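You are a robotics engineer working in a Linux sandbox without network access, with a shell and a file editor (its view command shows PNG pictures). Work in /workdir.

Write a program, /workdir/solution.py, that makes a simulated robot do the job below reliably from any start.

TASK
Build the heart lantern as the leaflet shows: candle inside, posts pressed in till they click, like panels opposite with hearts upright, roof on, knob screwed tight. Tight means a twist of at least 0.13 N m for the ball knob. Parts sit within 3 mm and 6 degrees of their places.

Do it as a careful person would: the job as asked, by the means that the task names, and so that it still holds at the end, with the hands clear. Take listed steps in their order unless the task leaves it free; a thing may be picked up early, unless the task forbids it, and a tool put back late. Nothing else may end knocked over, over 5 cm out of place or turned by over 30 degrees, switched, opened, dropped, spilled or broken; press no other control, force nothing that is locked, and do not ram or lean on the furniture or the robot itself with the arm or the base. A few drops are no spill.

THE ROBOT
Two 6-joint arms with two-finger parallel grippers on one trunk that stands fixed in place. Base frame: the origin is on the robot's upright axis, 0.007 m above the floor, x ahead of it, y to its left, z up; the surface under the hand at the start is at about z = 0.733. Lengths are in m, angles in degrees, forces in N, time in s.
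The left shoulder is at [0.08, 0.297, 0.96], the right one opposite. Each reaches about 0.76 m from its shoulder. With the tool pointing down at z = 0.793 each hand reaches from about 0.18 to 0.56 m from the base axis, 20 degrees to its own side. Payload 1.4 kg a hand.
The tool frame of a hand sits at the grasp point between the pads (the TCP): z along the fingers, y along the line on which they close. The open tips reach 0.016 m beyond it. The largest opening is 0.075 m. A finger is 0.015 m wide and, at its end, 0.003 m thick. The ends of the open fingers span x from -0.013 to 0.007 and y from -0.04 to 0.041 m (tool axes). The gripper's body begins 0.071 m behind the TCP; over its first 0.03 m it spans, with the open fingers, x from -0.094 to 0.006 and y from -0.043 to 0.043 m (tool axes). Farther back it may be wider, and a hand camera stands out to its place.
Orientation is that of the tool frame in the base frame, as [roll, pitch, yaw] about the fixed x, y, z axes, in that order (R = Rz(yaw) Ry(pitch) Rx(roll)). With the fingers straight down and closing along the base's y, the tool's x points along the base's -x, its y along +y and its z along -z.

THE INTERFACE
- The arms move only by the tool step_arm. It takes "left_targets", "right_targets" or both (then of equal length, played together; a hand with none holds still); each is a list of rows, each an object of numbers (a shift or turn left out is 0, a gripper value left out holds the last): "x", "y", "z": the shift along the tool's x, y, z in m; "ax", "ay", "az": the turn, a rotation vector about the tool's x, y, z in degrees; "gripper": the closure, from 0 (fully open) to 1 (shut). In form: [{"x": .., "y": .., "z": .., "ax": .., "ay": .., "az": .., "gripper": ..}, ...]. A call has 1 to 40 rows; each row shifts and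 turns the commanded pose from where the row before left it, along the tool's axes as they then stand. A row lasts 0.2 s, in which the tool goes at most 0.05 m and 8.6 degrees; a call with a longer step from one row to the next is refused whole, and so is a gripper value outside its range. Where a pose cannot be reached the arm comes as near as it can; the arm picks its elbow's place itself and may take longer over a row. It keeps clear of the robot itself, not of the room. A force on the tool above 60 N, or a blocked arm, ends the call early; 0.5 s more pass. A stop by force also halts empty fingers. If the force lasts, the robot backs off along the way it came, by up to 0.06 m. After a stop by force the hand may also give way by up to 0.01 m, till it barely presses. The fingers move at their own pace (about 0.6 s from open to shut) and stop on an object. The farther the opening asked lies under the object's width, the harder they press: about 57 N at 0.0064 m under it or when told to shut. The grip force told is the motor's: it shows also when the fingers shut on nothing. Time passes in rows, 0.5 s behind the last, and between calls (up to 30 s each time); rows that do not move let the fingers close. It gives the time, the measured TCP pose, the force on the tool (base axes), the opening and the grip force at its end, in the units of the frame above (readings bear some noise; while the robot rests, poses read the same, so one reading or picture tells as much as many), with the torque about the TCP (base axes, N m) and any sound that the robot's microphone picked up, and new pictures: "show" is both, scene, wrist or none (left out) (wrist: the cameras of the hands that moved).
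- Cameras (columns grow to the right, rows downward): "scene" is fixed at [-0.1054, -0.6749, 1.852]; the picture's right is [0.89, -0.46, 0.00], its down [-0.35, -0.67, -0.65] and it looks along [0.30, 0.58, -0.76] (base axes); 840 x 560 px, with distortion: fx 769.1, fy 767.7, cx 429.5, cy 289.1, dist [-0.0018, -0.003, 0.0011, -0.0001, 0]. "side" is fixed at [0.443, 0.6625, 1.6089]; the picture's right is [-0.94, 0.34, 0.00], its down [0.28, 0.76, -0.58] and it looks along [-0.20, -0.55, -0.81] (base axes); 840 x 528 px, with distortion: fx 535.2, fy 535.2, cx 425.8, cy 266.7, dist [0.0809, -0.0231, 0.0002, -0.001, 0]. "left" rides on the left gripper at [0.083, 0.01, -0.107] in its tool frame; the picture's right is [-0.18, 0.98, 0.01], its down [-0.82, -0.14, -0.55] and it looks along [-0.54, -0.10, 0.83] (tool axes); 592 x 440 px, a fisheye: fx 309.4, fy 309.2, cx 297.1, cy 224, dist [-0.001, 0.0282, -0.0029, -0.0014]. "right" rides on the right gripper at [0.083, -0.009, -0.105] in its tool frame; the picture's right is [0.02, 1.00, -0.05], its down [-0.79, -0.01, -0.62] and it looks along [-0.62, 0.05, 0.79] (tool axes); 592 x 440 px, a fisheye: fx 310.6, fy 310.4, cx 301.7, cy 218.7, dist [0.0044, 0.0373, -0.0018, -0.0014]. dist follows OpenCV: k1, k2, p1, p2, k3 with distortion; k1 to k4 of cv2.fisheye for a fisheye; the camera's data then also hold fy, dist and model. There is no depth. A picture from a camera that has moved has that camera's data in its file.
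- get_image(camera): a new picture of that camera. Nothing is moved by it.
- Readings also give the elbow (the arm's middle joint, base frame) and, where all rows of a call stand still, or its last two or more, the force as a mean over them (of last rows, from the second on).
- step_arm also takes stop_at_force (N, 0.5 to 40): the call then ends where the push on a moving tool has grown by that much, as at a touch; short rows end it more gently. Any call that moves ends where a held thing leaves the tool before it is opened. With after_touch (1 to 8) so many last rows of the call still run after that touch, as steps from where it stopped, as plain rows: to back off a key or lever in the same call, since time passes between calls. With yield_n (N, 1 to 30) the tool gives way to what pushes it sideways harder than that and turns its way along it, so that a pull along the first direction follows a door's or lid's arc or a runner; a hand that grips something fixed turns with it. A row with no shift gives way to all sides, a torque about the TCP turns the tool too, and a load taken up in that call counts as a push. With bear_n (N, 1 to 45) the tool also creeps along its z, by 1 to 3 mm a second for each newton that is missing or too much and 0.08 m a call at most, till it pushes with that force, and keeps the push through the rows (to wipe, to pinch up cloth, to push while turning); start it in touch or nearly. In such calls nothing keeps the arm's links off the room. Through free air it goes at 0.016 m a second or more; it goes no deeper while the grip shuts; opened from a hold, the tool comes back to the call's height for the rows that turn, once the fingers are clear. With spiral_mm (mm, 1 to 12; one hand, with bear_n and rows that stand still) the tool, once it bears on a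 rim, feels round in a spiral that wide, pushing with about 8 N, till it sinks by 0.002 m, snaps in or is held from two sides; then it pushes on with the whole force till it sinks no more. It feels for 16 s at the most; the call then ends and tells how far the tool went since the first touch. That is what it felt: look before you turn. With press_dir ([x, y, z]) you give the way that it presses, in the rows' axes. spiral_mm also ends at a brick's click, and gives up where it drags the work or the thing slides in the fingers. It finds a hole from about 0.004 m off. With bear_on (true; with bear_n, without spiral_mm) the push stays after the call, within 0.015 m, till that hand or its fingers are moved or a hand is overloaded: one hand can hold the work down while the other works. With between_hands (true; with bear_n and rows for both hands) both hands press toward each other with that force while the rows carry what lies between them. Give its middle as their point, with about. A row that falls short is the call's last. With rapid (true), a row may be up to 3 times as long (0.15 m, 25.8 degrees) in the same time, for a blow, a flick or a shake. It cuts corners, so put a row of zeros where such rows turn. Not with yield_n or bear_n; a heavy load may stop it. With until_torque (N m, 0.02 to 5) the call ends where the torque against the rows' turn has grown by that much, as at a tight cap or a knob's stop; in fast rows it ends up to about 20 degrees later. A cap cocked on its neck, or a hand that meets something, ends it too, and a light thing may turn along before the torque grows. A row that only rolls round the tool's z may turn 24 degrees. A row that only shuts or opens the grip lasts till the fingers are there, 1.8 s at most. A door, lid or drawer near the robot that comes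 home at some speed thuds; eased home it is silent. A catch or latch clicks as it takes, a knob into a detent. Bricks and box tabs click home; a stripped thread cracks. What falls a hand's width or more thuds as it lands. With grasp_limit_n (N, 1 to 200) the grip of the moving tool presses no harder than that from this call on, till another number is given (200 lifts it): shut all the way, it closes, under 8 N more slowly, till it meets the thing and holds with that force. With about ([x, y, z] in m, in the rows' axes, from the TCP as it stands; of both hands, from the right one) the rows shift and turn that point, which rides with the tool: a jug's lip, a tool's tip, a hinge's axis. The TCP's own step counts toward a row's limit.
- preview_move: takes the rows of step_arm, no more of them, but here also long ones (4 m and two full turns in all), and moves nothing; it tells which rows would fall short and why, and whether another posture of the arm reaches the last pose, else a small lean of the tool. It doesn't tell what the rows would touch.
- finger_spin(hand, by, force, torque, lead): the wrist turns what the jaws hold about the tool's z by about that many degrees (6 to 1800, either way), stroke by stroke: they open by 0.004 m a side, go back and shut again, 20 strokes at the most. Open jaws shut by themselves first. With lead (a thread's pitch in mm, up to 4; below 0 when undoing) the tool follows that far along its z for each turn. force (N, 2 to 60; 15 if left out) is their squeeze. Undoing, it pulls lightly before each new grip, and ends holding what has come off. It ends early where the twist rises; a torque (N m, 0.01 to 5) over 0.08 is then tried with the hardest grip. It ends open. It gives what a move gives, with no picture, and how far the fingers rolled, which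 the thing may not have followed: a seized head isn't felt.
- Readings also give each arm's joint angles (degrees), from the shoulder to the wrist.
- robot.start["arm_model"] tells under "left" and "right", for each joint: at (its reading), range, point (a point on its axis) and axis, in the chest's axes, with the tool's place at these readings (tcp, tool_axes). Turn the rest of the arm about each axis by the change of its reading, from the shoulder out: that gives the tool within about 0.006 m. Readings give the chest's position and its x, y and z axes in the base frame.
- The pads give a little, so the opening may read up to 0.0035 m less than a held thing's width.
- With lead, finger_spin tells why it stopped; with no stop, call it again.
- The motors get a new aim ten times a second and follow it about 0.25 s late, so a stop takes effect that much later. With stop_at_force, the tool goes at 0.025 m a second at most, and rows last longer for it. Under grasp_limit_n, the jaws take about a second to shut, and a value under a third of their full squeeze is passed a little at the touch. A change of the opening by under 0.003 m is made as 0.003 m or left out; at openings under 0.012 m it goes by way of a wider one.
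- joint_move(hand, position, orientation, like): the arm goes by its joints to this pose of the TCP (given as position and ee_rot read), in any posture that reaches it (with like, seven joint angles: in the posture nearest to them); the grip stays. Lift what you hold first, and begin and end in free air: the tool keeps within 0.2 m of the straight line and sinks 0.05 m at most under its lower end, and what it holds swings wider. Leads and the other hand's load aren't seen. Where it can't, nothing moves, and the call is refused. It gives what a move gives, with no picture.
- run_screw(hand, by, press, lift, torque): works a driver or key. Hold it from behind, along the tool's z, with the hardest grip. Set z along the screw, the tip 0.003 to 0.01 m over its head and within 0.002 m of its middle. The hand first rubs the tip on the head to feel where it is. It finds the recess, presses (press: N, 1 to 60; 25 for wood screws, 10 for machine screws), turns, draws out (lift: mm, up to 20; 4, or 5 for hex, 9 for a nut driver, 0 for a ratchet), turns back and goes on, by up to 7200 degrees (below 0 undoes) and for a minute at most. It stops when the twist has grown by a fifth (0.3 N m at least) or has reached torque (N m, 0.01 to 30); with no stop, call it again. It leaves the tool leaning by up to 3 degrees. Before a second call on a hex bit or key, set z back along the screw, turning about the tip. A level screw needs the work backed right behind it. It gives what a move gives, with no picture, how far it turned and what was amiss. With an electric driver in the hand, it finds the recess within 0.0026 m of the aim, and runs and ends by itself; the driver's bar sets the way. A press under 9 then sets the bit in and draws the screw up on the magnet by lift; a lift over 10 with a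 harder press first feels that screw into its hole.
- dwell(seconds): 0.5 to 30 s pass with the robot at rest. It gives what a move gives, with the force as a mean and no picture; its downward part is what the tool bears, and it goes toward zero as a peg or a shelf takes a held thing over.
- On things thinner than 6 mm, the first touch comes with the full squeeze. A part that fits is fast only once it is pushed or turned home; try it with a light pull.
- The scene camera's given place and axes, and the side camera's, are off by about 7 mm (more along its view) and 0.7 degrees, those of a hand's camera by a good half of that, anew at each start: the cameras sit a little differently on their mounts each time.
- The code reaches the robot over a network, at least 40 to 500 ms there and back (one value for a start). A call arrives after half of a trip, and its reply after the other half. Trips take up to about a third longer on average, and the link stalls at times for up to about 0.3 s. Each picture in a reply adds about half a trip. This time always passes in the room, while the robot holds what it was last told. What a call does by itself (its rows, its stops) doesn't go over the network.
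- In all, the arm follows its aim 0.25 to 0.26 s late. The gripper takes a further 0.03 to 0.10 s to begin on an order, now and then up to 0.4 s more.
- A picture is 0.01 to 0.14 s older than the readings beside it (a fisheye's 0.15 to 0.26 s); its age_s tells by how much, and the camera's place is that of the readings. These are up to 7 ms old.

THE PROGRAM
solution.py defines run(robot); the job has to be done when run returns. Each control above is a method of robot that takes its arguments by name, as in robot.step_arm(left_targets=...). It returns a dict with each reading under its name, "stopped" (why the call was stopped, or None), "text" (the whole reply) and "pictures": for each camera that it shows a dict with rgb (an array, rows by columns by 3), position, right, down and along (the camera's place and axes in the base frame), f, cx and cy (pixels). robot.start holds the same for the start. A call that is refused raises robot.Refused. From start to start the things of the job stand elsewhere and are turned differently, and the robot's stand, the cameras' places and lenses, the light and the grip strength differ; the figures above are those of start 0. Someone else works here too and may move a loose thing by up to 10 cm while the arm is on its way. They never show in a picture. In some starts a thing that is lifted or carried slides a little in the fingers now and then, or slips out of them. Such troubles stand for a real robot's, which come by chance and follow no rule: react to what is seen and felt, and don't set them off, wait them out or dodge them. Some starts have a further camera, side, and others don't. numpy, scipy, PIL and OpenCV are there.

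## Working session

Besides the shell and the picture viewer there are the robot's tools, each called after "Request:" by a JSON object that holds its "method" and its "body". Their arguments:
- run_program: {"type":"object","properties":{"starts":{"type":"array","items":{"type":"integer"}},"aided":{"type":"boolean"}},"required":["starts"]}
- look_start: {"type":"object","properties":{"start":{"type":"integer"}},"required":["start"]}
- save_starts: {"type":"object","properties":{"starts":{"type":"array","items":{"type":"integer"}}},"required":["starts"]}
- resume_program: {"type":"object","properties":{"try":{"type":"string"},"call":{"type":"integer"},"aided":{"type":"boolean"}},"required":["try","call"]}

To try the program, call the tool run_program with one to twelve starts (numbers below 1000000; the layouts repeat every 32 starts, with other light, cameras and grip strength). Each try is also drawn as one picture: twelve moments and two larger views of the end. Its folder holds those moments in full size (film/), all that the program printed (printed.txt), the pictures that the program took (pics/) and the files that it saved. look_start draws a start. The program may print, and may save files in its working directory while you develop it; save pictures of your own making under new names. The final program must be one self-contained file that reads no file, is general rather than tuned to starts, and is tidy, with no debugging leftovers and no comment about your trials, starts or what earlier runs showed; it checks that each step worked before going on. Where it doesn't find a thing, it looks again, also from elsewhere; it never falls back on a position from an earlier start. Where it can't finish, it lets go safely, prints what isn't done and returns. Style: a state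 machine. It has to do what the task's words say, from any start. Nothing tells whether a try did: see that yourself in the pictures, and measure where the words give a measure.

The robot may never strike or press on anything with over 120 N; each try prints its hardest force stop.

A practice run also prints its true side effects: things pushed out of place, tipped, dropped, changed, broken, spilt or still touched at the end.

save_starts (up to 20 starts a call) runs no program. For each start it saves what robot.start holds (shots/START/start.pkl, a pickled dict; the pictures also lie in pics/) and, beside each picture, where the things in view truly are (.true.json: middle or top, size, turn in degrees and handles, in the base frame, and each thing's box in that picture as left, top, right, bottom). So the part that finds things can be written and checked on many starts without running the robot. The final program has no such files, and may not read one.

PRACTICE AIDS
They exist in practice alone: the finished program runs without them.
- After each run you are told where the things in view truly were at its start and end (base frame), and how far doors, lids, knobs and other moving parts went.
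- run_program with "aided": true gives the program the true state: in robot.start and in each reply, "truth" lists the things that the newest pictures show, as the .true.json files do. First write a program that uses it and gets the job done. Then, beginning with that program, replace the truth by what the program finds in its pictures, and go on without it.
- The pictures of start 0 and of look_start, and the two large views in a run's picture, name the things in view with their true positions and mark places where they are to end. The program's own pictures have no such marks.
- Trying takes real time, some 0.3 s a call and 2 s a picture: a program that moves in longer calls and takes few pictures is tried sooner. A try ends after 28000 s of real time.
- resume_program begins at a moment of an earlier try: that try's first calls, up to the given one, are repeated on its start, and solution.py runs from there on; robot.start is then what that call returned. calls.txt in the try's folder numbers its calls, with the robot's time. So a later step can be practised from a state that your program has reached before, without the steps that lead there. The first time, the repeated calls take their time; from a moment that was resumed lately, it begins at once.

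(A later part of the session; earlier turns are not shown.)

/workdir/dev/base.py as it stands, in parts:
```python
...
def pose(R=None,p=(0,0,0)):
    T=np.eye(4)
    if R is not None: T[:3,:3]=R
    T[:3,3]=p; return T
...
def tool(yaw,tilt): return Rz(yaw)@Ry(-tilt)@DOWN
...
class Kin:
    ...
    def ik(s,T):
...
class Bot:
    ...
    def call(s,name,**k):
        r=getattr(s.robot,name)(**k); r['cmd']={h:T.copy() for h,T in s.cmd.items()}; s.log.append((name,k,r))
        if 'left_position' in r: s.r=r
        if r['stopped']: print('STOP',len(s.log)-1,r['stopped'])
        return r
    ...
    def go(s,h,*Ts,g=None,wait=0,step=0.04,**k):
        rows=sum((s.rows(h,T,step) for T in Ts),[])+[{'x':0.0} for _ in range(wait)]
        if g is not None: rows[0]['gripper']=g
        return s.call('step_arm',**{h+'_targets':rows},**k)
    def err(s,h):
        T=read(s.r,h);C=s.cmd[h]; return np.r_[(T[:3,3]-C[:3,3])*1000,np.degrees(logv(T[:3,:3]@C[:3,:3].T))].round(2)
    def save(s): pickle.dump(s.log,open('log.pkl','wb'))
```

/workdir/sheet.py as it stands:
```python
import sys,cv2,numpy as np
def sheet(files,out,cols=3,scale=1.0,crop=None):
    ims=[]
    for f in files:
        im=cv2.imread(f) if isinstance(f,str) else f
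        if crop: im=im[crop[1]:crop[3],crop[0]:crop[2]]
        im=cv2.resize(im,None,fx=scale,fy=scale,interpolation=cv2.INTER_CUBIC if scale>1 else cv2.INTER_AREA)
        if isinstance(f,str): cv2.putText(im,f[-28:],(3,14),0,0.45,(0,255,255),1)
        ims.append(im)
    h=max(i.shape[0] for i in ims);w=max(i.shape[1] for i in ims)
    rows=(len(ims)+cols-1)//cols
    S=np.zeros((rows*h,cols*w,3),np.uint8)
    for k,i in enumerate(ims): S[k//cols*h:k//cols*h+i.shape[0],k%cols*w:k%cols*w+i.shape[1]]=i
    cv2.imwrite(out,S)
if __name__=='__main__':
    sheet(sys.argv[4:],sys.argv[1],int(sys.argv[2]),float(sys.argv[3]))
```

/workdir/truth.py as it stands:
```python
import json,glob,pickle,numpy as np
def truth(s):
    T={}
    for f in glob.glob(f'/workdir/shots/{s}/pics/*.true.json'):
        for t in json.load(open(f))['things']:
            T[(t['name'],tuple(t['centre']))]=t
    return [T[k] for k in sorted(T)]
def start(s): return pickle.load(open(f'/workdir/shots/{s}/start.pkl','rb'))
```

Request:
{"method": "save_starts", "body": {"starts": [32,64,38,70,102,55,87,119,56,88,61,93,33,34,35,36,37,39,40,41]}}

```text
shots/32: start.pkl, pics/000_scene.true.json, pics/000_right.true.json, pics/000_left.true.json, pics/000_side.true.json
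shots/64: start.pkl, pics/000_scene.true.json, pics/000_right.true.json, pics/000_left.true.json, pics/000_side.true.json
shots/38: start.pkl, pics/000_scene.true.json, pics/000_right.true.json, pics/000_left.true.json, pics/000_side.true.json
shots/70: start.pkl, pics/000_scene.true.json, pics/000_right.true.json, pics/000_left.true.json, pics/000_side.true.json
shots/102: start.pkl, pics/000_scene.true.json, pics/000_right.true.json, pics/000_left.true.json, pics/000_side.true.json
shots/55: start.pkl, pics/000_scene.true.json, pics/000_right.true.json, pics/000_left.true.json, pics/000_side.true.json
shots/87: start.pkl, pics/000_scene.true.json, pics/000_right.true.json, pics/000_left.true.json, pics/000_side.true.json
shots/119: start.pkl, pics/000_scene.true.json, pics/000_right.true.json, pics/000_left.true.json, pics/000_side.true.json
shots/56: start.pkl, pics/000_scene.true.json, pics/000_right.true.json, pics/000_left.true.json, pics/000_side.true.json
shots/88: start.pkl, pics/000_scene.true.json, pics/000_right.true.json, pics/000_left.true.json, pics/000_side.true.json
shots/61: start.pkl, pics/000_scene.true.json, pics/000_right.true.json, pics/000_left.true.json, pics/000_side.true.json
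shots/93: start.pkl, pics/000_scene.true.json, pics/000_right.true.json, pics/000_left.true.json, pics/000_side.true.json
shots/33: start.pkl, pics/000_scene.true.json, pics/000_right.true.json, pics/000_left.true.json, pics/000_side.true.json
shots/34: start.pkl, pics/000_scene.true.json, pics/000_right.true.json, pics/000_left.true.json, pics/000_side.true.json
shots/35: start.pkl, pics/000_scene.true.json, pics/000_right.true.json, pics/000_left.true.json, pics/000_side.true.json
shots/36: start.pkl, pics/000_scene.true.json, pics/000_right.true.json, pics/000_left.true.json, pics/000_side.true.json
shots/37: start.pkl, pics/000_scene.true.json, pics/000_right.true.json, pics/000_left.true.json, pics/000_side.true.json
shots/39: start.pkl, pics/000_scene.true.json, pics/000_right.true.json, pics/000_left.true.json, pics/000_side.true.json
shots/40: start.pkl, pics/000_scene.true.json, pics/000_right.true.json, pics/000_left.true.json, pics/000_side.true.json
shots/41: start.pkl, pics/000_scene.true.json, pics/000_right.true.json, pics/000_left.true.json, pics/000_side.true.json
```

```bash
cd /workdir; python3 - <<'E'
from truth import *
for s in (0,32,64,6,38,70,102,23,55,87,119,24,56,88,29,61,93):
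    T=truth(s);d=start(s)
    print(s,d['pictures']['scene']['position'],[(t['name'][-4:],t['centre'],t['size'][0],t['yaw'],t['tilt']) for t in T if t['name'] in('ball knob','lantern base','flameless candle')])
E
cat > solution.py <<'E'
import sys; sys.path.insert(0,'/workdir/dev')
from base import *
def run(robot):
    b=Bot(robot)
    def show(h,t): print(t,b.r['time_s'],'err',b.err(h),'F',b.r[h+'_wrist_force'],'dq',(np.delete(b.r[h+'_joint angles'],2)-b.kin[h].ik(b.cmd[h])[0]).round(2),'p',b.r[h+'_position'])
    def view(h,p,yaw,tilt,g=None):
        b.go(h,pose(tool(yaw,tilt),p),wait=2,g=g,show='wrist'); show(h,'view %d'%(len(b.log)-1))
    h='left'
    view(h,[.40,.19,.95],0,10)
    view(h,[.42,.18,.86],-10,10)
    view(h,[.44,.17,.82],-20,10)
    for i in range(3): b.go(h,wait=1); show(h,'still')
    for ax in range(3):
        for d in (.0005,.0005,.0005,.0005,-.0005,-.0005,-.0005,-.0005,.002,-.002):
            T=b.cmd[h].copy();T[ax,3]+=d; b.go(h,T); show(h,'ax%d %+.1f'%(ax,d*1000))
    b.call('dwell',seconds=3); show(h,'dwell')
    b.call('dwell',seconds=3); show(h,'dwell')
    view(h,[.42,.18,.95],-10,10,g=1)
    view(h,[.33,.36,.93],0,0,g=0.5)
    view(h,[.31,.36,.91],60,20,g=0)
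    view(h,[.25,.2,.95],-20,0)
    view(h,[.22,.2,.86],-50,0)
    view(h,[.25,.2,.95],-20,0)
    view(h,[.30,.05,.87],-45,20)
    view(h,[.25,.3,1.0],0,10)
    h='right'
    view(h,[.38,-.2,.95],10,10)
    view(h,[.39,-.2,.85],14,10)
    view(h,[.38,-.2,.95],10,10)
    view(h,[.52,-.16,.93],10,20)
    view(h,[.52,-.16,.91],10,40)
    view(h,[.50,-.03,.92],0,25)
    view(h,[.50,-.03,.95],0,25,g=1)
    b.save()
E
```

```text
0 [-0.1054 -0.6749  1.852 ] [('knob', [0.181, 0.248, 0.756], 0.032, 86.0, 0), ('ndle', [0.28, 0.068, 0.785], 0.047, 42.0, 0), ('base', [0.402, 0.194, 0.758], 0.143, 76.0, 0)]
32 [-0.0665 -0.338   1.6396] [('knob', [0.181, 0.248, 0.756], 0.032, 86.0, 0), ('ndle', [0.28, 0.068, 0.785], 0.047, 42.0, 0), ('base', [0.402, 0.194, 0.758], 0.143, 76.0, 0)]
64 [-0.1056 -0.5741  1.9235] [('knob', [0.181, 0.248, 0.756], 0.032, 86.0, 0), ('ndle', [0.28, 0.068, 0.785], 0.047, 42.0, 0), ('base', [0.402, 0.194, 0.758], 0.143, 76.0, 0)]
6 [ 0.4597 -0.6814  1.5417] [('knob', [0.671, -0.233, 0.75], 0.029, 110.0, 44), ('ndle', [0.544, 0.16, 0.784], 0.044, -68.0, 0), ('base', [0.347, 0.104, 0.759], 0.132, 171.0, 0)]
38 [0.2193 0.5332 1.6637] [('knob', [0.665, -0.239, 0.75], 0.029, 124.0, 79), ('ndle', [0.544, 0.16, 0.784], 0.044, -68.0, 0), ('base', [0.347, 0.104, 0.759], 0.132, 171.0, 0)]
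70 [ 0.639  -0.5366  1.6222] [('knob', [0.618, -0.259, 0.749], 0.029, -114.0, 126), ('ndle', [0.544, 0.16, 0.784], 0.044, -68.0, 0), ('base', [0.347, 0.104, 0.759], 0.132, 171.0, 0)]
102 [ 0.7449 -0.5747  1.5424] [('knob', [0.666, -0.249, 0.75], 0.029, 69.0, 79), ('ndle', [0.544, 0.16, 0.784], 0.044, -68.0, 0), ('base', [0.347, 0.104, 0.759], 0.132, 171.0, 0)]
23 [0.4381 0.572  1.5974] [('knob', [0.614, -0.305, 0.76], 0.031, 57.0, 103), ('ndle', [0.537, 0.105, 0.796], 0.046, 130.0, 0), ('base', [0.482, -0.082, 0.77], 0.14, 7.0, 0)]
55 [0.5269 0.6278 1.5241] [('knob', [0.629, -0.315, 0.76], 0.031, 7.0, 126), ('ndle', [0.537, 0.105, 0.796], 0.046, 130.0, 0), ('base', [0.482, -0.082, 0.77], 0.14, 7.0, 0)]
87 [0.1896 0.4641 1.6646] [('knob', [0.657, -0.301, 0.76], 0.031, -93.0, 144), ('ndle', [0.537, 0.105, 0.796], 0.046, 130.0, 0), ('base', [0.482, -0.082, 0.77], 0.14, 7.0, 0)]
119 [0.18   0.452  1.6696] [('knob', [0.633, -0.303, 0.759], 0.031, 22.0, 180), ('ndle', [0.537, 0.105, 0.796], 0.046, 130.0, 0), ('base', [0.482, -0.082, 0.77], 0.14, 7.0, 0)]
24 [ 0.4763 -0.5801  1.5837] [('knob', [0.642, -0.086, 0.756], 0.028, 86.0, 10), ('ndle', [0.559, 0.335, 0.789], 0.042, -101.0, 0), ('base', [0.399, 0.176, 0.766], 0.126, -6.0, 0)]
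56 [ 0.4093 -0.8693  1.7918] [('knob', [0.645, -0.083, 0.755], 0.028, 84.0, 0), ('ndle', [0.559, 0.335, 0.789], 0.042, -101.0, 0), ('base', [0.399, 0.176, 0.766], 0.126, -6.0, 0)]
88 [ 0.3538 -1.1989  2.0401] [('knob', [0.643, -0.085, 0.755], 0.028, 85.0, 0), ('ndle', [0.559, 0.335, 0.789], 0.042, -101.0, 0), ('base', [0.399, 0.176, 0.766], 0.126, -6.0, 0)]
29 [0.4074 0.5953 1.5655] [('knob', [0.398, -0.188, 0.771], 0.031, -10.0, 0), ('ndle', [0.562, -0.034, 0.799], 0.047, -7.0, 0), ('base', [0.392, -0.084, 0.772], 0.143, -85.0, 0)]
61 [0.5508 0.6114 1.5332] [('knob', [0.398, -0.188, 0.771], 0.031, -10.0, 0), ('ndle', [0.562, -0.034, 0.799], 0.047, -7.0, 0), ('base', [0.392, -0.084, 0.772], 0.143, -85.0, 0)]
93 [0.4144 0.5949 1.5681] [('knob', [0.398, -0.188, 0.771], 0.031, -10.0, 0), ('ndle', [0.562, -0.034, 0.799], 0.047, -7.0, 0), ('base', [0.392, -0.084, 0.772], 0.143, -85.0, 0)]
```

Request:
{"method": "run_program", "body": {"starts": [0], "aided": true}}

```text
start 0: the program ran to its end; ended at 83 s after 53 calls; force stops 0; side effects: none; picture: runs/005_start0/film.png
truly, at the start (base frame, m): lantern base middle [0.402, 0.194, 0.758], turned 76.0 degrees; flameless candle middle [0.28, 0.068, 0.785], turned 42.0 degrees; lantern panel middle [0.319, 0.303, 0.811], turned 0.0 degrees; lantern panel middle [0.305, 0.376, 0.811], turned 0.0 degrees; lantern panel middle [0.305, 0.491, 0.811], turned 180.0 degrees; lantern panel middle [0.308, 0.412, 0.811], turned -1.0 degrees; lantern roof middle [0.366, -0.203, 0.779], turned -76.0 degrees; lantern post middle [0.508, -0.159, 0.82], turned -81.0 degrees; lantern post middle [0.505, -0.096, 0.82], turned 99.0 degrees; lantern post middle [0.502, -0.033, 0.82], turned -174.0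 degrees; lantern post middle [0.498, 0.03, 0.82], turned -87.0 degrees; ball knob middle [0.181, 0.248, 0.756], turned 86.0 degrees; lantern project board middle [0.338, 0.171, 0.737], turned -78.0 degrees; panel rack middle [0.305, 0.405, 0.756], turned 90.0 degrees; lantern leaflet middle [0.667, 0.228, 0.865], turned -90.0 degrees; post rack middle [0.503, -0.064, 0.752], turned 93.0 degrees
truly, at the end (base frame, m): lantern base middle [0.402, 0.194, 0.758], turned 76.0 degrees; flameless candle middle [0.28, 0.068, 0.785], turned 42.0 degrees; lantern panel middle [0.319, 0.303, 0.811], turned 0.0 degrees; lantern panel middle [0.305, 0.376, 0.811], turned 0.0 degrees; lantern panel middle [0.305, 0.491, 0.811], turned 180.0 degrees; lantern panel middle [0.308, 0.412, 0.811], turned -1.0 degrees; lantern roof middle [0.366, -0.203, 0.779], turned -76.0 degrees; lantern post middle [0.508, -0.159, 0.82], turned -81.0 degrees; lantern post middle [0.505, -0.096, 0.82], turned 99.0 degrees; lantern post middle [0.502, -0.033, 0.82], turned -174.0 degrees; lantern post middle [0.498, 0.03, 0.82], turned -87.0 degrees; ball knob middle [0.181, 0.248, 0.756], turned 86.0 degrees; post rack middle [0.503, -0.064, 0.752], turned 93.0 degrees; panel rack middle [0.305, 0.405, 0.756], turned 90.0 degrees; lantern project board middle [0.338, 0.171, 0.737], turned -78.0 degrees; lantern leaflet middle [0.667, 0.228, 0.865], turned -90.0 degrees
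0.15] F [1.3, -0.1, 0.2] dq [-0.13  0.34 -0.23  0.28  0.28  0.05] p [0.4396, 0.1717, 0.8187]
dwell 43.3 err [-0.4   1.7  -1.2   0.45  0.37  0.15] F [0.9, -0.1, 0.7] dq [-0.13  0.34 -0.23  0.28  0.28  0.05] p [0.4396, 0.1717, 0.8188]
dwell 47.1 err [-0.4   1.7  -1.2   0.45  0.37  0.15] F [1.2, -1.1, -1.1] dq [-0.13  0.34 -0.23  0.28  0.28  0.05] p [0.4396, 0.1717, 0.8188]
view 39 49.2 err [-1.5   1.7   0.9  -0.06  0.21 -0.32] F [-4.6, 2.3, -1.5] dq [-0.24 -0.3   0.19  0.21 -0.21 -0.51] p [0.4185, 0.1817, 0.9509]
view 40 51.8 err [-0.7 -0.2  1.2  0.2  0.1  0.1] F [-1.5, -0.9, -1.2] dq [-0.01 -0.11 -0.1   0.21  0.2   0.1 ] p [0.3293, 0.3598, 0.9312]
view 41 54.8 err [-0.2   0.4   0.5  -0.21  0.23 -0.37] F [0.8, 0.5, 0.0] dq [-0.24  0.11 -0.23  0.2  -0.29 -0.57] p [0.3098, 0.3604, 0.9105]
view 42 58.3 err [-0.5   0.4  -1.    0.22 -0.29  0.7 ] F [-0.1, 0.2, 0.0] dq [ 0.05 -0.31  0.55 -0.35  0.3   0.75] p [0.2495, 0.2004, 0.949]
view 43 60.5 err [ 0.    0.7   2.4  -0.29 -0.12  0.5 ] F [0.7, -0.4, -0.1] dq [-0.39 -0.67 -0.09  0.46 -0.1   0.11] p [0.22, 0.2007, 0.8624]
view 44 62.7 err [-1.4   0.4  -1.3   0.03  0.09 -0.3 ] F [-2.0, 0.2, -1.8] dq [ 0.15 -0.21  0.45 -0.25 -0.   -0.25] p [0.2486, 0.2004, 0.9487]
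view 45 65.0 err [ 0.7   0.7   1.6  -0.35 -0.22  0.47] F [-0.9, 0.7, 0.8] dq [-0.23 -0.44  0.25 -0.22 -0.02  0.25] p [0.3007, 0.0507, 0.8716]
view 46 68.0 err [ 0.5  -1.1  -2.3   0.3   0.1  -0.15] F [1.0, -0.2, -1.3] dq [ 0.47  0.08  0.52 -0.5   0.39  0.27] p [0.2505, 0.2989, 0.9977]
view 47 70.6 err [-1.    2.7   0.9   0.27  0.15  0.05] F [-1.8, -0.9, -0.1] dq [ 0.27  0.02 -0.22  0.33 -0.32  0.38] p [0.379, -0.1973, 0.9509]
view 48 72.6 err [ 2.1   2.2   3.    0.02 -0.51 -0.42] F [-0.1, 0.1, 0.5] dq [ 0.28 -0.15 -0.49  0.13  0.23  0.63] p [0.3921, -0.1978, 0.853]
view 49 74.5 err [ 0.1   1.7  -2.3   0.11  0.53  0.03] F [0.0, 0.2, -0.5] dq [ 0.17  0.62 -0.22  0.03 -0.22  0.18] p [0.3801, -0.1983, 0.9477]
view 50 76.7 err [ 1.7  -0.7   1.    0.31 -0.15  0.  ] F [-2.9, -0.5, -0.9] dq [-0.24  0.12 -0.38  0.01 -0.34 -0.01] p [0.5217, -0.1607, 0.931]
view 51 78.7 err [ 0.7  -1.4  -3.   -0.1   0.59 -0.1 ] F [2.4, 0.1, 0.5] dq [-0.24  0.65 -0.39  0.35 -0.13 -0.05] p [0.5207, -0.1614, 0.907]
view 52 80.9 err [ 1.   0.1 -0.5  0.  -0.3  0.2] F [-4.7, -3.7, -1.8] dq [ 0.03 -0.09  0.35 -0.48  0.06 -0.23] p [0.501, -0.0299, 0.9195]
view 53 82.5 err [ 1.2  -0.7   0.2   0.09 -0.1   0.04] F [2.2, 1.6, 1.0] dq [-0.07  0.02  0.07 -0.21 -0.04 -0.13] p [0.5012, -0.0307, 0.9502]
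```

```bash
cd /workdir; head -38 runs/005_start0/printed.txt | cut -c1-170; ls runs/005_start0/pics/*.png | tr '\n' ' ' | sed 's#runs/005_start0/pics/##g'; P=runs/005_start0/pics; python3 sheet.py v/a.png 3 1 $(ls $P/*.png | grep -v 000_ | head -9);  python3 sheet.py v/b.png 3 1 $(ls $P/*.png | grep -v 000_ | tail -9)
```

```text
view 1 1.7 err [-1.5   1.6  -1.7  -0.1  -0.1  -0.02] F [-2.1, 0.6, -0.9] dq [-0.15 -0.59  1.2  -0.75 -0.05 -0.2 ] p [0.3985, 0.1916, 0.9483]
view 2 3.7 err [ 1.    1.9   2.7   0.27 -0.15  0.25] F [0.9, 0.1, -0.4] dq [-0.24 -0.23 -0.28  0.41  0.29 -0.01] p [0.421, 0.1819, 0.8627]
view 3 5.5 err [-0.3   1.9  -0.6   0.31 -0.01  0.55] F [-1.2, 0.1, 0.7] dq [-0.13 -0.06  0.27 -0.12  0.28  0.35] p [0.4397, 0.1719, 0.8194]
still 6.6 err [-0.3   1.9  -0.6   0.31 -0.01  0.55] F [-1.1, 1.1, 0.7] dq [-0.13 -0.06  0.27 -0.12  0.28  0.35] p [0.4397, 0.1719, 0.8194]
still 7.6 err [-0.3   1.9  -0.6   0.31 -0.01  0.55] F [-0.4, 0.3, 0.0] dq [-0.13 -0.06  0.27 -0.12  0.28  0.35] p [0.4397, 0.1719, 0.8194]
still 8.6 err [-0.3   1.9  -0.6   0.31 -0.01  0.55] F [-2.7, 0.3, 0.1] dq [-0.13 -0.06  0.27 -0.12  0.28  0.35] p [0.4397, 0.1719, 0.8194]
ax0 +0.5 9.7 err [ 0.6   1.2  -0.5   0.28 -0.1   0.55] F [-0.8, 0.4, -0.6] dq [-0.11  0.04  0.03 -0.08  0.29  0.37] p [0.4411, 0.1712, 0.8195]
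ax0 +0.5 10.7 err [ 0.2   1.2  -0.4   0.28 -0.1   0.55] F [-1.1, 0.8, 0.2] dq [-0.09 -0.05  0.19 -0.15  0.29  0.4 ] p [0.4412, 0.1712, 0.8196]
ax0 +0.5 11.8 err [ 0.9   1.2   0.7   0.28 -0.1   0.45] F [-2.8, 2.2, -0.1] dq [-0.07 -0.05 -0.15  0.09  0.29  0.32] p [0.4424, 0.1712, 0.8207]
ax0 +0.5 12.8 err [ 0.4   1.1   0.7   0.28 -0.1   0.45] F [-1.5, 0.1, 0.9] dq [-0.05 -0.14  0.01  0.02  0.3   0.34] p [0.4424, 0.1711, 0.8207]
ax0 -0.5 13.8 err [ 0.8   0.8   0.8   0.28 -0.1   0.45] F [-1.0, 0.7, -0.4] dq [-0.07 -0.05 -0.15  0.09  0.29  0.32] p [0.4423, 0.1708, 0.8208]
ax0 -0.5 14.8 err [ 1.4   0.7   1.    0.24 -0.19  0.45] F [1.3, 0.1, 1.5] dq [-0.09  0.05 -0.31  0.15  0.29  0.3 ] p [0.4424, 0.1707, 0.821]
ax0 -0.5 15.9 err [ 1.8   0.7   0.8   0.28 -0.1   0.45] F [0.2, -0.1, 0.2] dq [-0.11  0.14 -0.47  0.22  0.29  0.27] p [0.4423, 0.1707, 0.8208]
ax0 -0.5 16.9 err [ 2.3   0.7   0.8   0.28 -0.1   0.45] F [1.2, 0.2, 0.2] dq [-0.13  0.24 -0.63  0.28  0.28  0.25] p [0.4423, 0.1707, 0.8208]
ax0 +2.0 18.0 err [ 1.    1.5   0.2   0.28 -0.1   0.45] F [-5.4, 1.0, -0.2] dq [-0.15  0.06 -0.09  0.12  0.3   0.24] p [0.443, 0.1715, 0.8202]
ax0 -2.0 19.0 err [1.5  1.2  0.   0.35 0.09 0.45] F [0.6, 0.5, -0.3] dq [-0.13  0.34 -0.53  0.28  0.28  0.25] p [0.4415, 0.1712, 0.82]
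ax1 +0.5 20.0 err [1.5  0.7  0.   0.35 0.09 0.45] F [0.5, -0.4, 0.0] dq [-0.07  0.37 -0.58  0.31  0.29  0.32] p [0.4415, 0.1712, 0.82]
ax1 +0.5 21.0 err [ 1.    0.7  -0.4   0.38  0.18  0.45] F [1.0, -0.1, 0.2] dq [-0.    0.4  -0.54  0.33  0.31  0.28] p [0.441, 0.1717, 0.8196]
ax1 +0.5 22.1 err [ 0.6   2.   -1.3   0.41  0.28  0.55] F [1.1, 0.1, 0.0] dq [-0.24  0.43 -0.39  0.35  0.32  0.25] p [0.4406, 0.1735, 0.8187]
ax1 +0.5 23.1 err [ 0.3   0.6  -1.1   0.41  0.28  0.45] F [0.8, 0.4, 0.1] dq [ 0.03  0.46 -0.44  0.37  0.33  0.41] p [0.4403, 0.1726, 0.8189]
ax1 -0.5 24.1 err [ 0.2   1.   -1.2   0.41  0.28  0.35] F [1.1, -0.7, 0.0] dq [-0.04  0.43 -0.39  0.35  0.32  0.35] p [0.4402, 0.1725, 0.8188]
ax1 -0.5 25.1 err [ 0.2   1.5  -1.1   0.41  0.28  0.35] F [1.7, -1.1, -0.6] dq [-0.1   0.4  -0.34  0.33  0.31  0.28] p [0.4402, 0.1725, 0.8189]
ax1 -0.5 26.1 err [-0.3   1.2  -1.2   0.45  0.37  0.35] F [1.3, -0.4, 0.1] dq [-0.07  0.37 -0.28  0.41  0.29  0.22] p [0.4397, 0.1717, 0.8188]
ax1 -0.5 27.2 err [-0.3   1.8  -1.2   0.45  0.37  0.35] F [1.3, 0.2, -0.1] dq [-0.13  0.34 -0.23  0.38  0.28  0.15] p [0.4397, 0.1718, 0.8188]
ax1 +2.0 28.2 err [ 0.4   1.9  -1.3   0.45  0.37  0.35] F [2.2, -0.3, -0.7] dq [-0.17  0.46 -0.34  0.37  0.33  0.21] p [0.4404, 0.1739, 0.8187]
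ax1 -2.0 29.2 err [-0.1   2.2  -1.3   0.45  0.37  0.25] F [1.4, 0.5, 0.7] dq [-0.23  0.34 -0.13  0.28  0.28 -0.05] p [0.4399, 0.1722, 0.8187]
ax2 +0.5 30.3 err [-0.1   2.3  -1.7   0.45  0.37  0.25] F [0.1, 0.2, -0.5] dq [-0.23  0.38 -0.08  0.19  0.28 -0.05] p [0.4399, 0.1723, 0.8188]
ax2 +0.5 31.3 err [-0.1   2.3  -2.2   0.45  0.37  0.25] F [0.2, -0.3, -0.4] dq [-0.23  0.43 -0.04  0.1   0.28 -0.05] p [0.4399, 0.1723, 0.8188]
ax2 +0.5 32.4 err [-0.1   3.2  -3.    0.48  0.46  0.35] F [-2.3, 0.6, 1.0] dq [-0.33  0.48  0.01  0.1   0.28 -0.05] p [0.4399, 0.1732, 0.8185]
ax2 +0.5 33.4 err [-0.5   2.3  -3.3   0.45  0.37  0.25] F [0.6, 0.7, -0.1] dq [-0.13  0.53  0.06  0.01  0.28 -0.05] p [0.4395, 0.1723, 0.8187]
ax2 -0.5 34.4 err [-0.5   2.3  -2.9   0.45  0.37  0.25] F [0.0, 0.1, -1.0] dq [-0.13  0.48  0.01  0.1   0.28 -0.05] p [0.4395, 0.1723, 0.8186]
ax2 -0.5 35.4 err [-0.7   1.9  -2.5   0.45  0.37  0.15] F [1.5, 0.0, -0.3] dq [-0.13  0.43 -0.04  0.2   0.28  0.05] p [0.4393, 0.1719, 0.8185]
ax2 -0.5 36.4 err [-0.6   1.9  -1.9   0.45  0.37  0.15] F [1.3, 0.3, -0.6] dq [-0.13  0.38 -0.08  0.29  0.28  0.05] p [0.4394, 0.1719, 0.8186]
ax2 -0.5 37.5 err [-0.6   2.1  -1.6   0.48  0.46  0.15] F [-0.5, 0.3, -0.1] dq [-0.13  0.34 -0.13  0.38  0.28 -0.05] p [0.4394, 0.1721, 0.8184]
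ax2 +2.0 38.5 err [-0.6   2.2  -3.1   0.48  0.46  0.15] F [0.3, -0.4, 0.1] dq [-0.13  0.43 -0.04  0.11  0.28 -0.05] p [0.4394, 0.1722, 0.8189]
ax2 -2.0 39.5 err [-0.4   1.7  -1.3   0.45  0.37  0.15] F [1.3, -0.1, 0.2] dq [-0.13  0.34 -0.23  0.28  0.28  0.05] p [0.4396, 0.1717, 0.8187]
dwell 43.3 err [-0.4   1.7  -1.2   0.45  0.37  0.15] F [0.9, -0.1, 0.7] dq [-0.13  0.34 -0.23  0.28  0.28  0.05] p [0.4396, 0.1717, 0.8188]
dwell 47.1 err [-0.4   1.7  -1.2   0.45  0.37  0.15] F [1.2, -1.1, -1.1] dq [-0.13  0.34 -0.23  0.28  0.28  0.05] p [0.4396, 0.1717, 0.8188]
000_left.png 000_right.png 000_scene.png 000_side.png 001_left.png 002_left.png 003_left.png 047_left.png 049_left.png 050_left.png 052_left.png 053_left.png 055_left.png 056_left.png 057_left.png 059_right.png 060_right.png 061_right.png 063_right.png 064_right.png 065_right.png 067_right.png 
```

View /workdir/v/a.png

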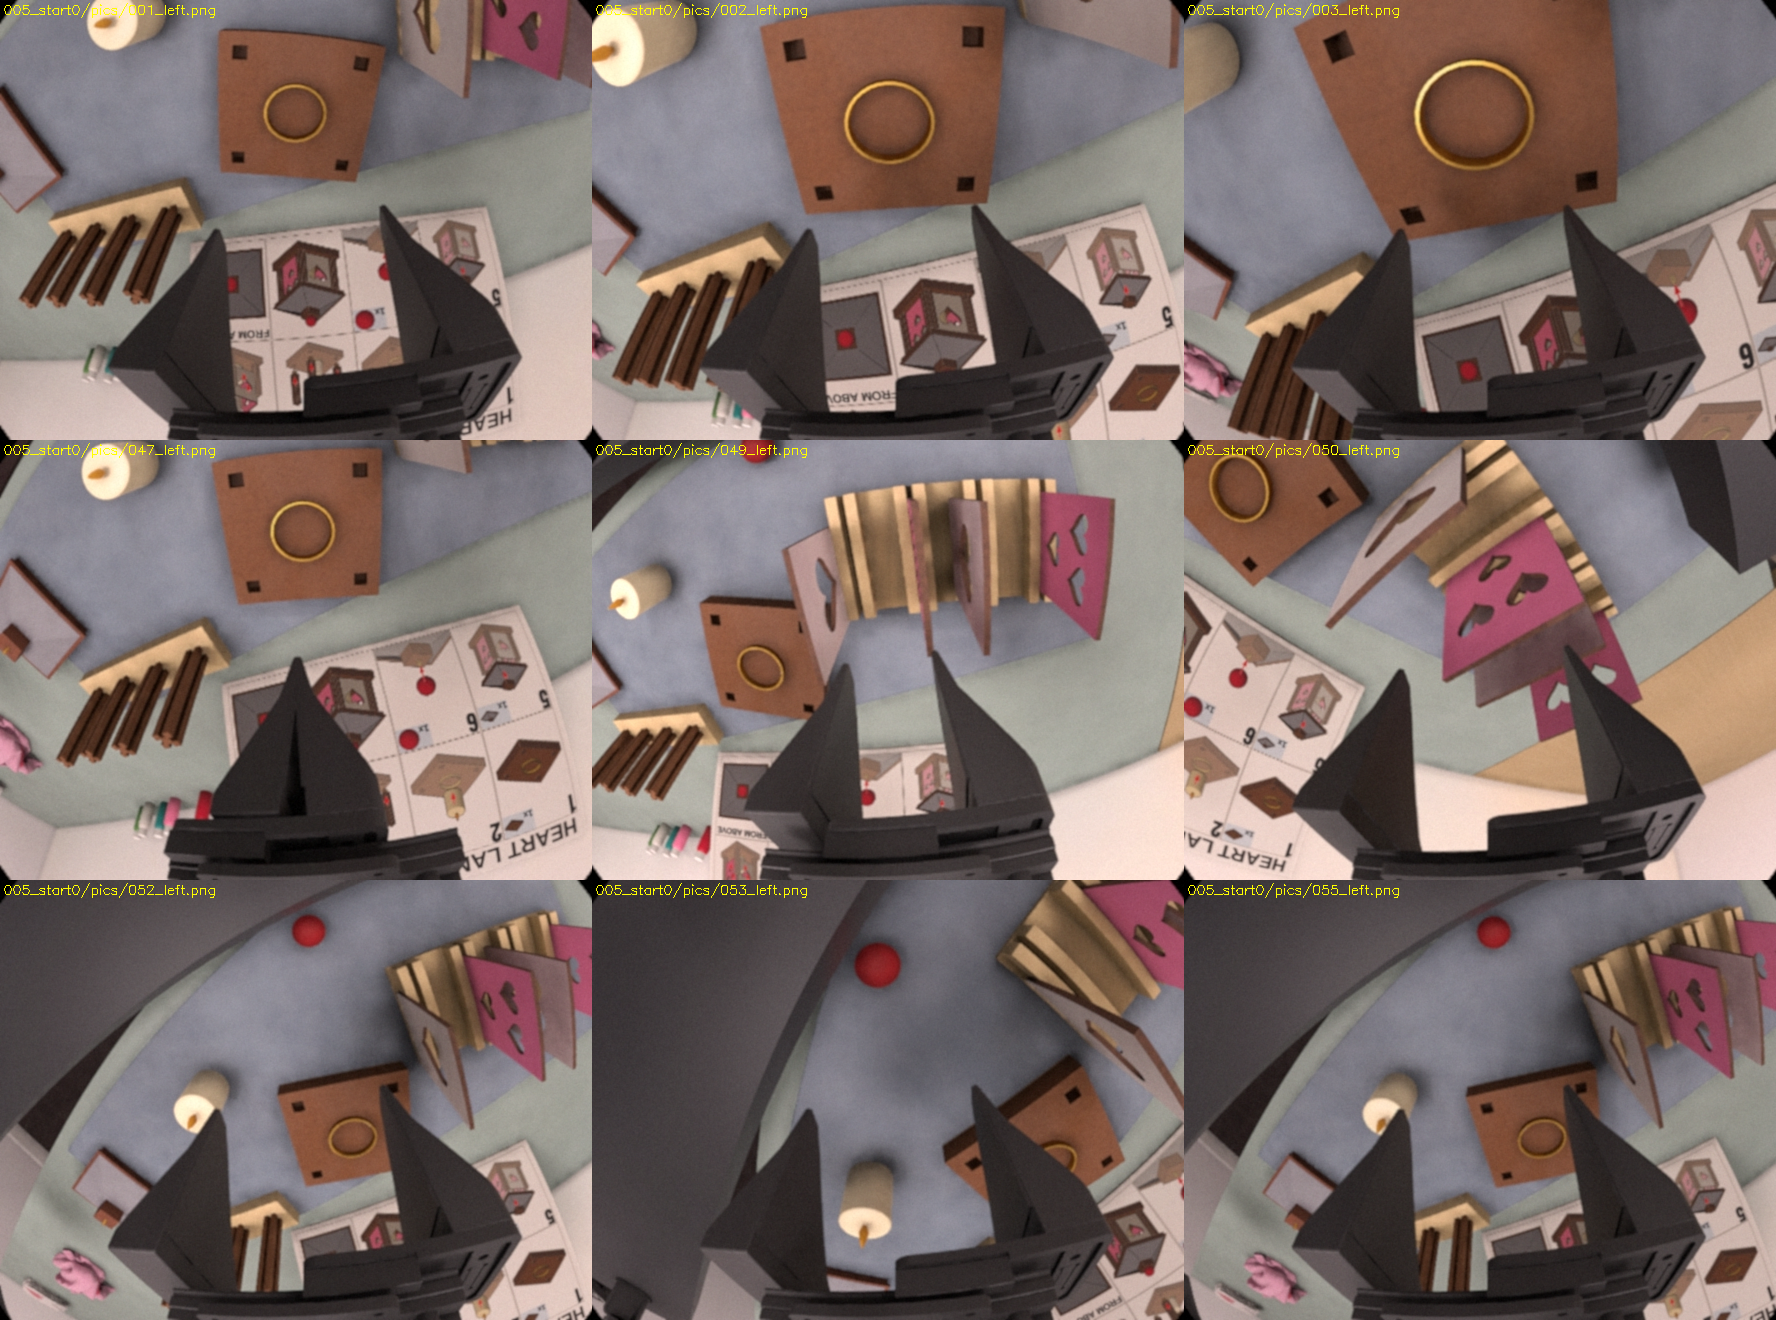

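View /workdir/v/b.png

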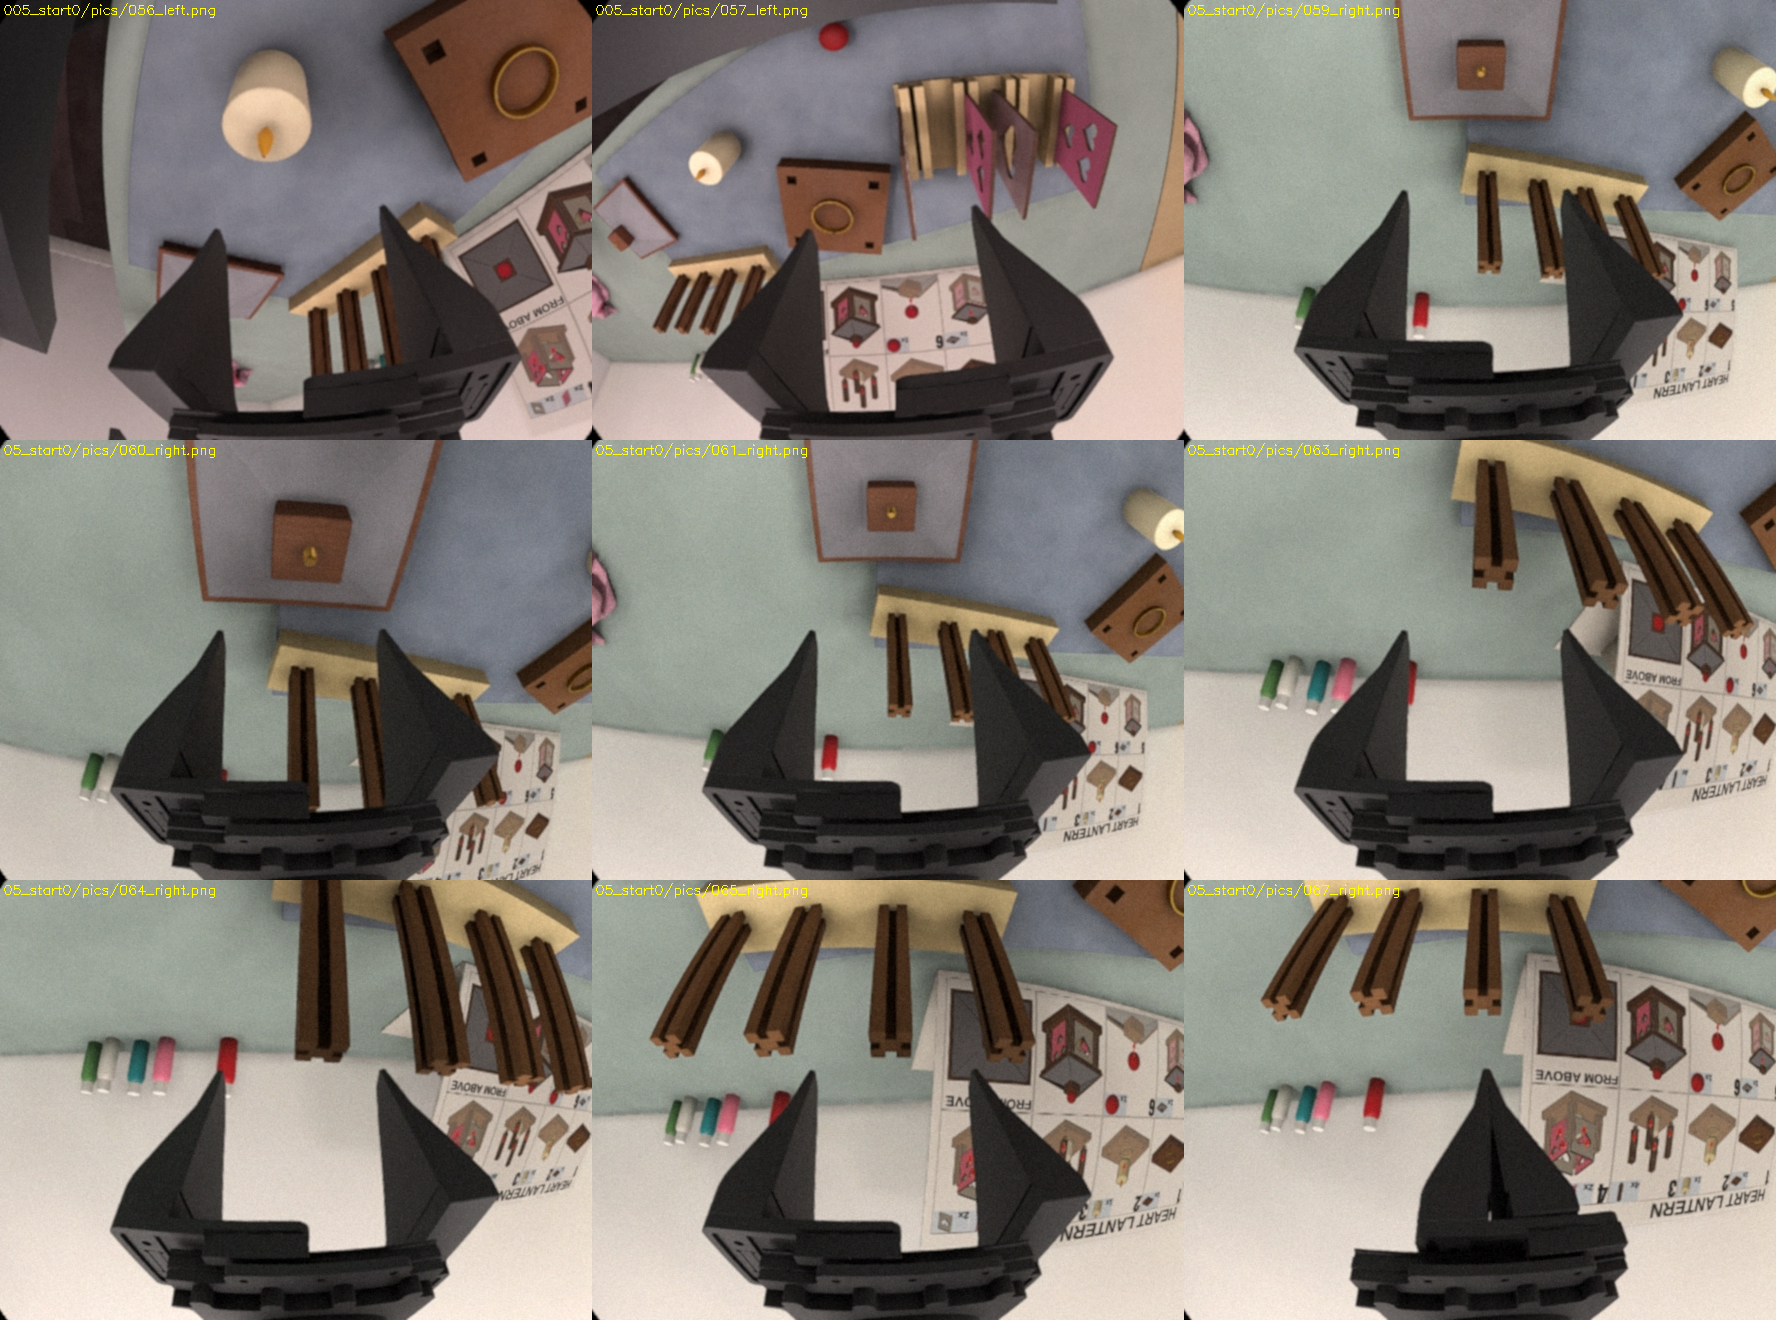

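```bash
cd /workdir; python3 - <<'E'
from truth import *
import collections
D=collections.defaultdict(dict)
for s in range(32):
    T=truth(s); z0=[t for t in T if t['name']=='lantern base'][0]['foot_top_z'][0]
    for t in T:
        if 'size' in t:
            for i in range(3): D[t['name'],i][s]=t['size'][i]
            if t['name'] in('lantern post','lantern panel'): D[t['name'],'foot'][s]=t['foot_top_z'][0]-z0
sc={s:(D['lantern base',0][s]+D['lantern roof',0][s]+D['lantern post',2][s]+D['panel rack',0][s])/(.136+.142+.132+.2) for s in range(32)}
for k,v in sorted(D.items(),key=str):
    r=np.array([v[s]/sc[s] for s in v])*1000; print(k,r.mean().round(2),r.std().round(2))
print({s:round(v,3) for s,v in sc.items()})
import cv2
from sheet import sheet
P='runs/005_start0/pics/'
c=lambda f,x,y,w:cv2.resize(cv2.imread(P+f+'.png')[max(0,y-w):y+w,x-w:x+w],None,fx=250/w,fy=250/w,interpolation=cv2.INTER_CUBIC)
g=lambda im:(255*(im/255.)**0.7).astype(np.uint8)
sheet([g(i) for i in[c('063_right',311,125,35),c('003_left',155,48,30),c('060_right',311,105,60),c('003_left',290,115,70),c('056_left',267,108,65),c('053_left',286,85,35)]],'v/a.png',3)
E
```

```text
('ball knob', 0) 29.94 0.26
('ball knob', 1) 29.94 0.26
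('ball knob', 2) 27.65 0.29
('flameless candle', 0) 45.03 0.3
('flameless candle', 1) 45.03 0.3
('flameless candle', 2) 81.99 0.29
('lantern base', 0) 136.13 0.22
('lantern base', 1) 136.13 0.22
('lantern base', 2) 30.97 0.26
('lantern leaflet', 0) 402.12 20.71
('lantern leaflet', 1) 184.34 9.43
('lantern leaflet', 2) 254.03 12.95
('lantern panel', 'foot') 8.05 0.37
('lantern panel', 0) 87.84 0.29
('lantern panel', 1) 4.02 0.17
('lantern panel', 2) 116.93 0.3
('lantern post', 'foot') 9.02 0.4
('lantern post', 0) 20.07 0.32
('lantern post', 1) 20.07 0.32
('lantern post', 2) 132.03 0.26
('lantern project board', 0) 787.6 38.0
('lantern project board', 1) 347.38 16.31
('lantern project board', 2) 8.67 0.63
('lantern roof', 0) 141.92 0.21
('lantern roof', 1) 141.92 0.21
('lantern roof', 2) 72.05 0.35
('panel rack', 0) 199.92 0.29
('panel rack', 1) 110.01 0.28
('panel rack', 2) 27.93 0.26
('post rack', 0) 229.89 0.35
('post rack', 1) 60.0 0.29
('post rack', 2) 21.07 0.31
{0: 1.051, 1: 1.008, 2: 0.982, 3: 1.007, 4: 0.977, 5: 0.979, 6: 0.967, 7: 1.036, 8: 1.079, 9: 0.97, 10: 0.936, 11: 1.0, 12: 1.056, 13: 0.992, 14: 0.993, 15: 1.0, 16: 0.975, 17: 0.967, 18: 0.936, 19: 1.07, 20: 1.036, 21: 1.007, 22: 0.979, 23: 1.026, 24: 0.925, 25: 0.987, 26: 0.939, 27: 0.925, 28: 1.064, 29: 1.051, 30: 0.984, 31: 1.03}
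```

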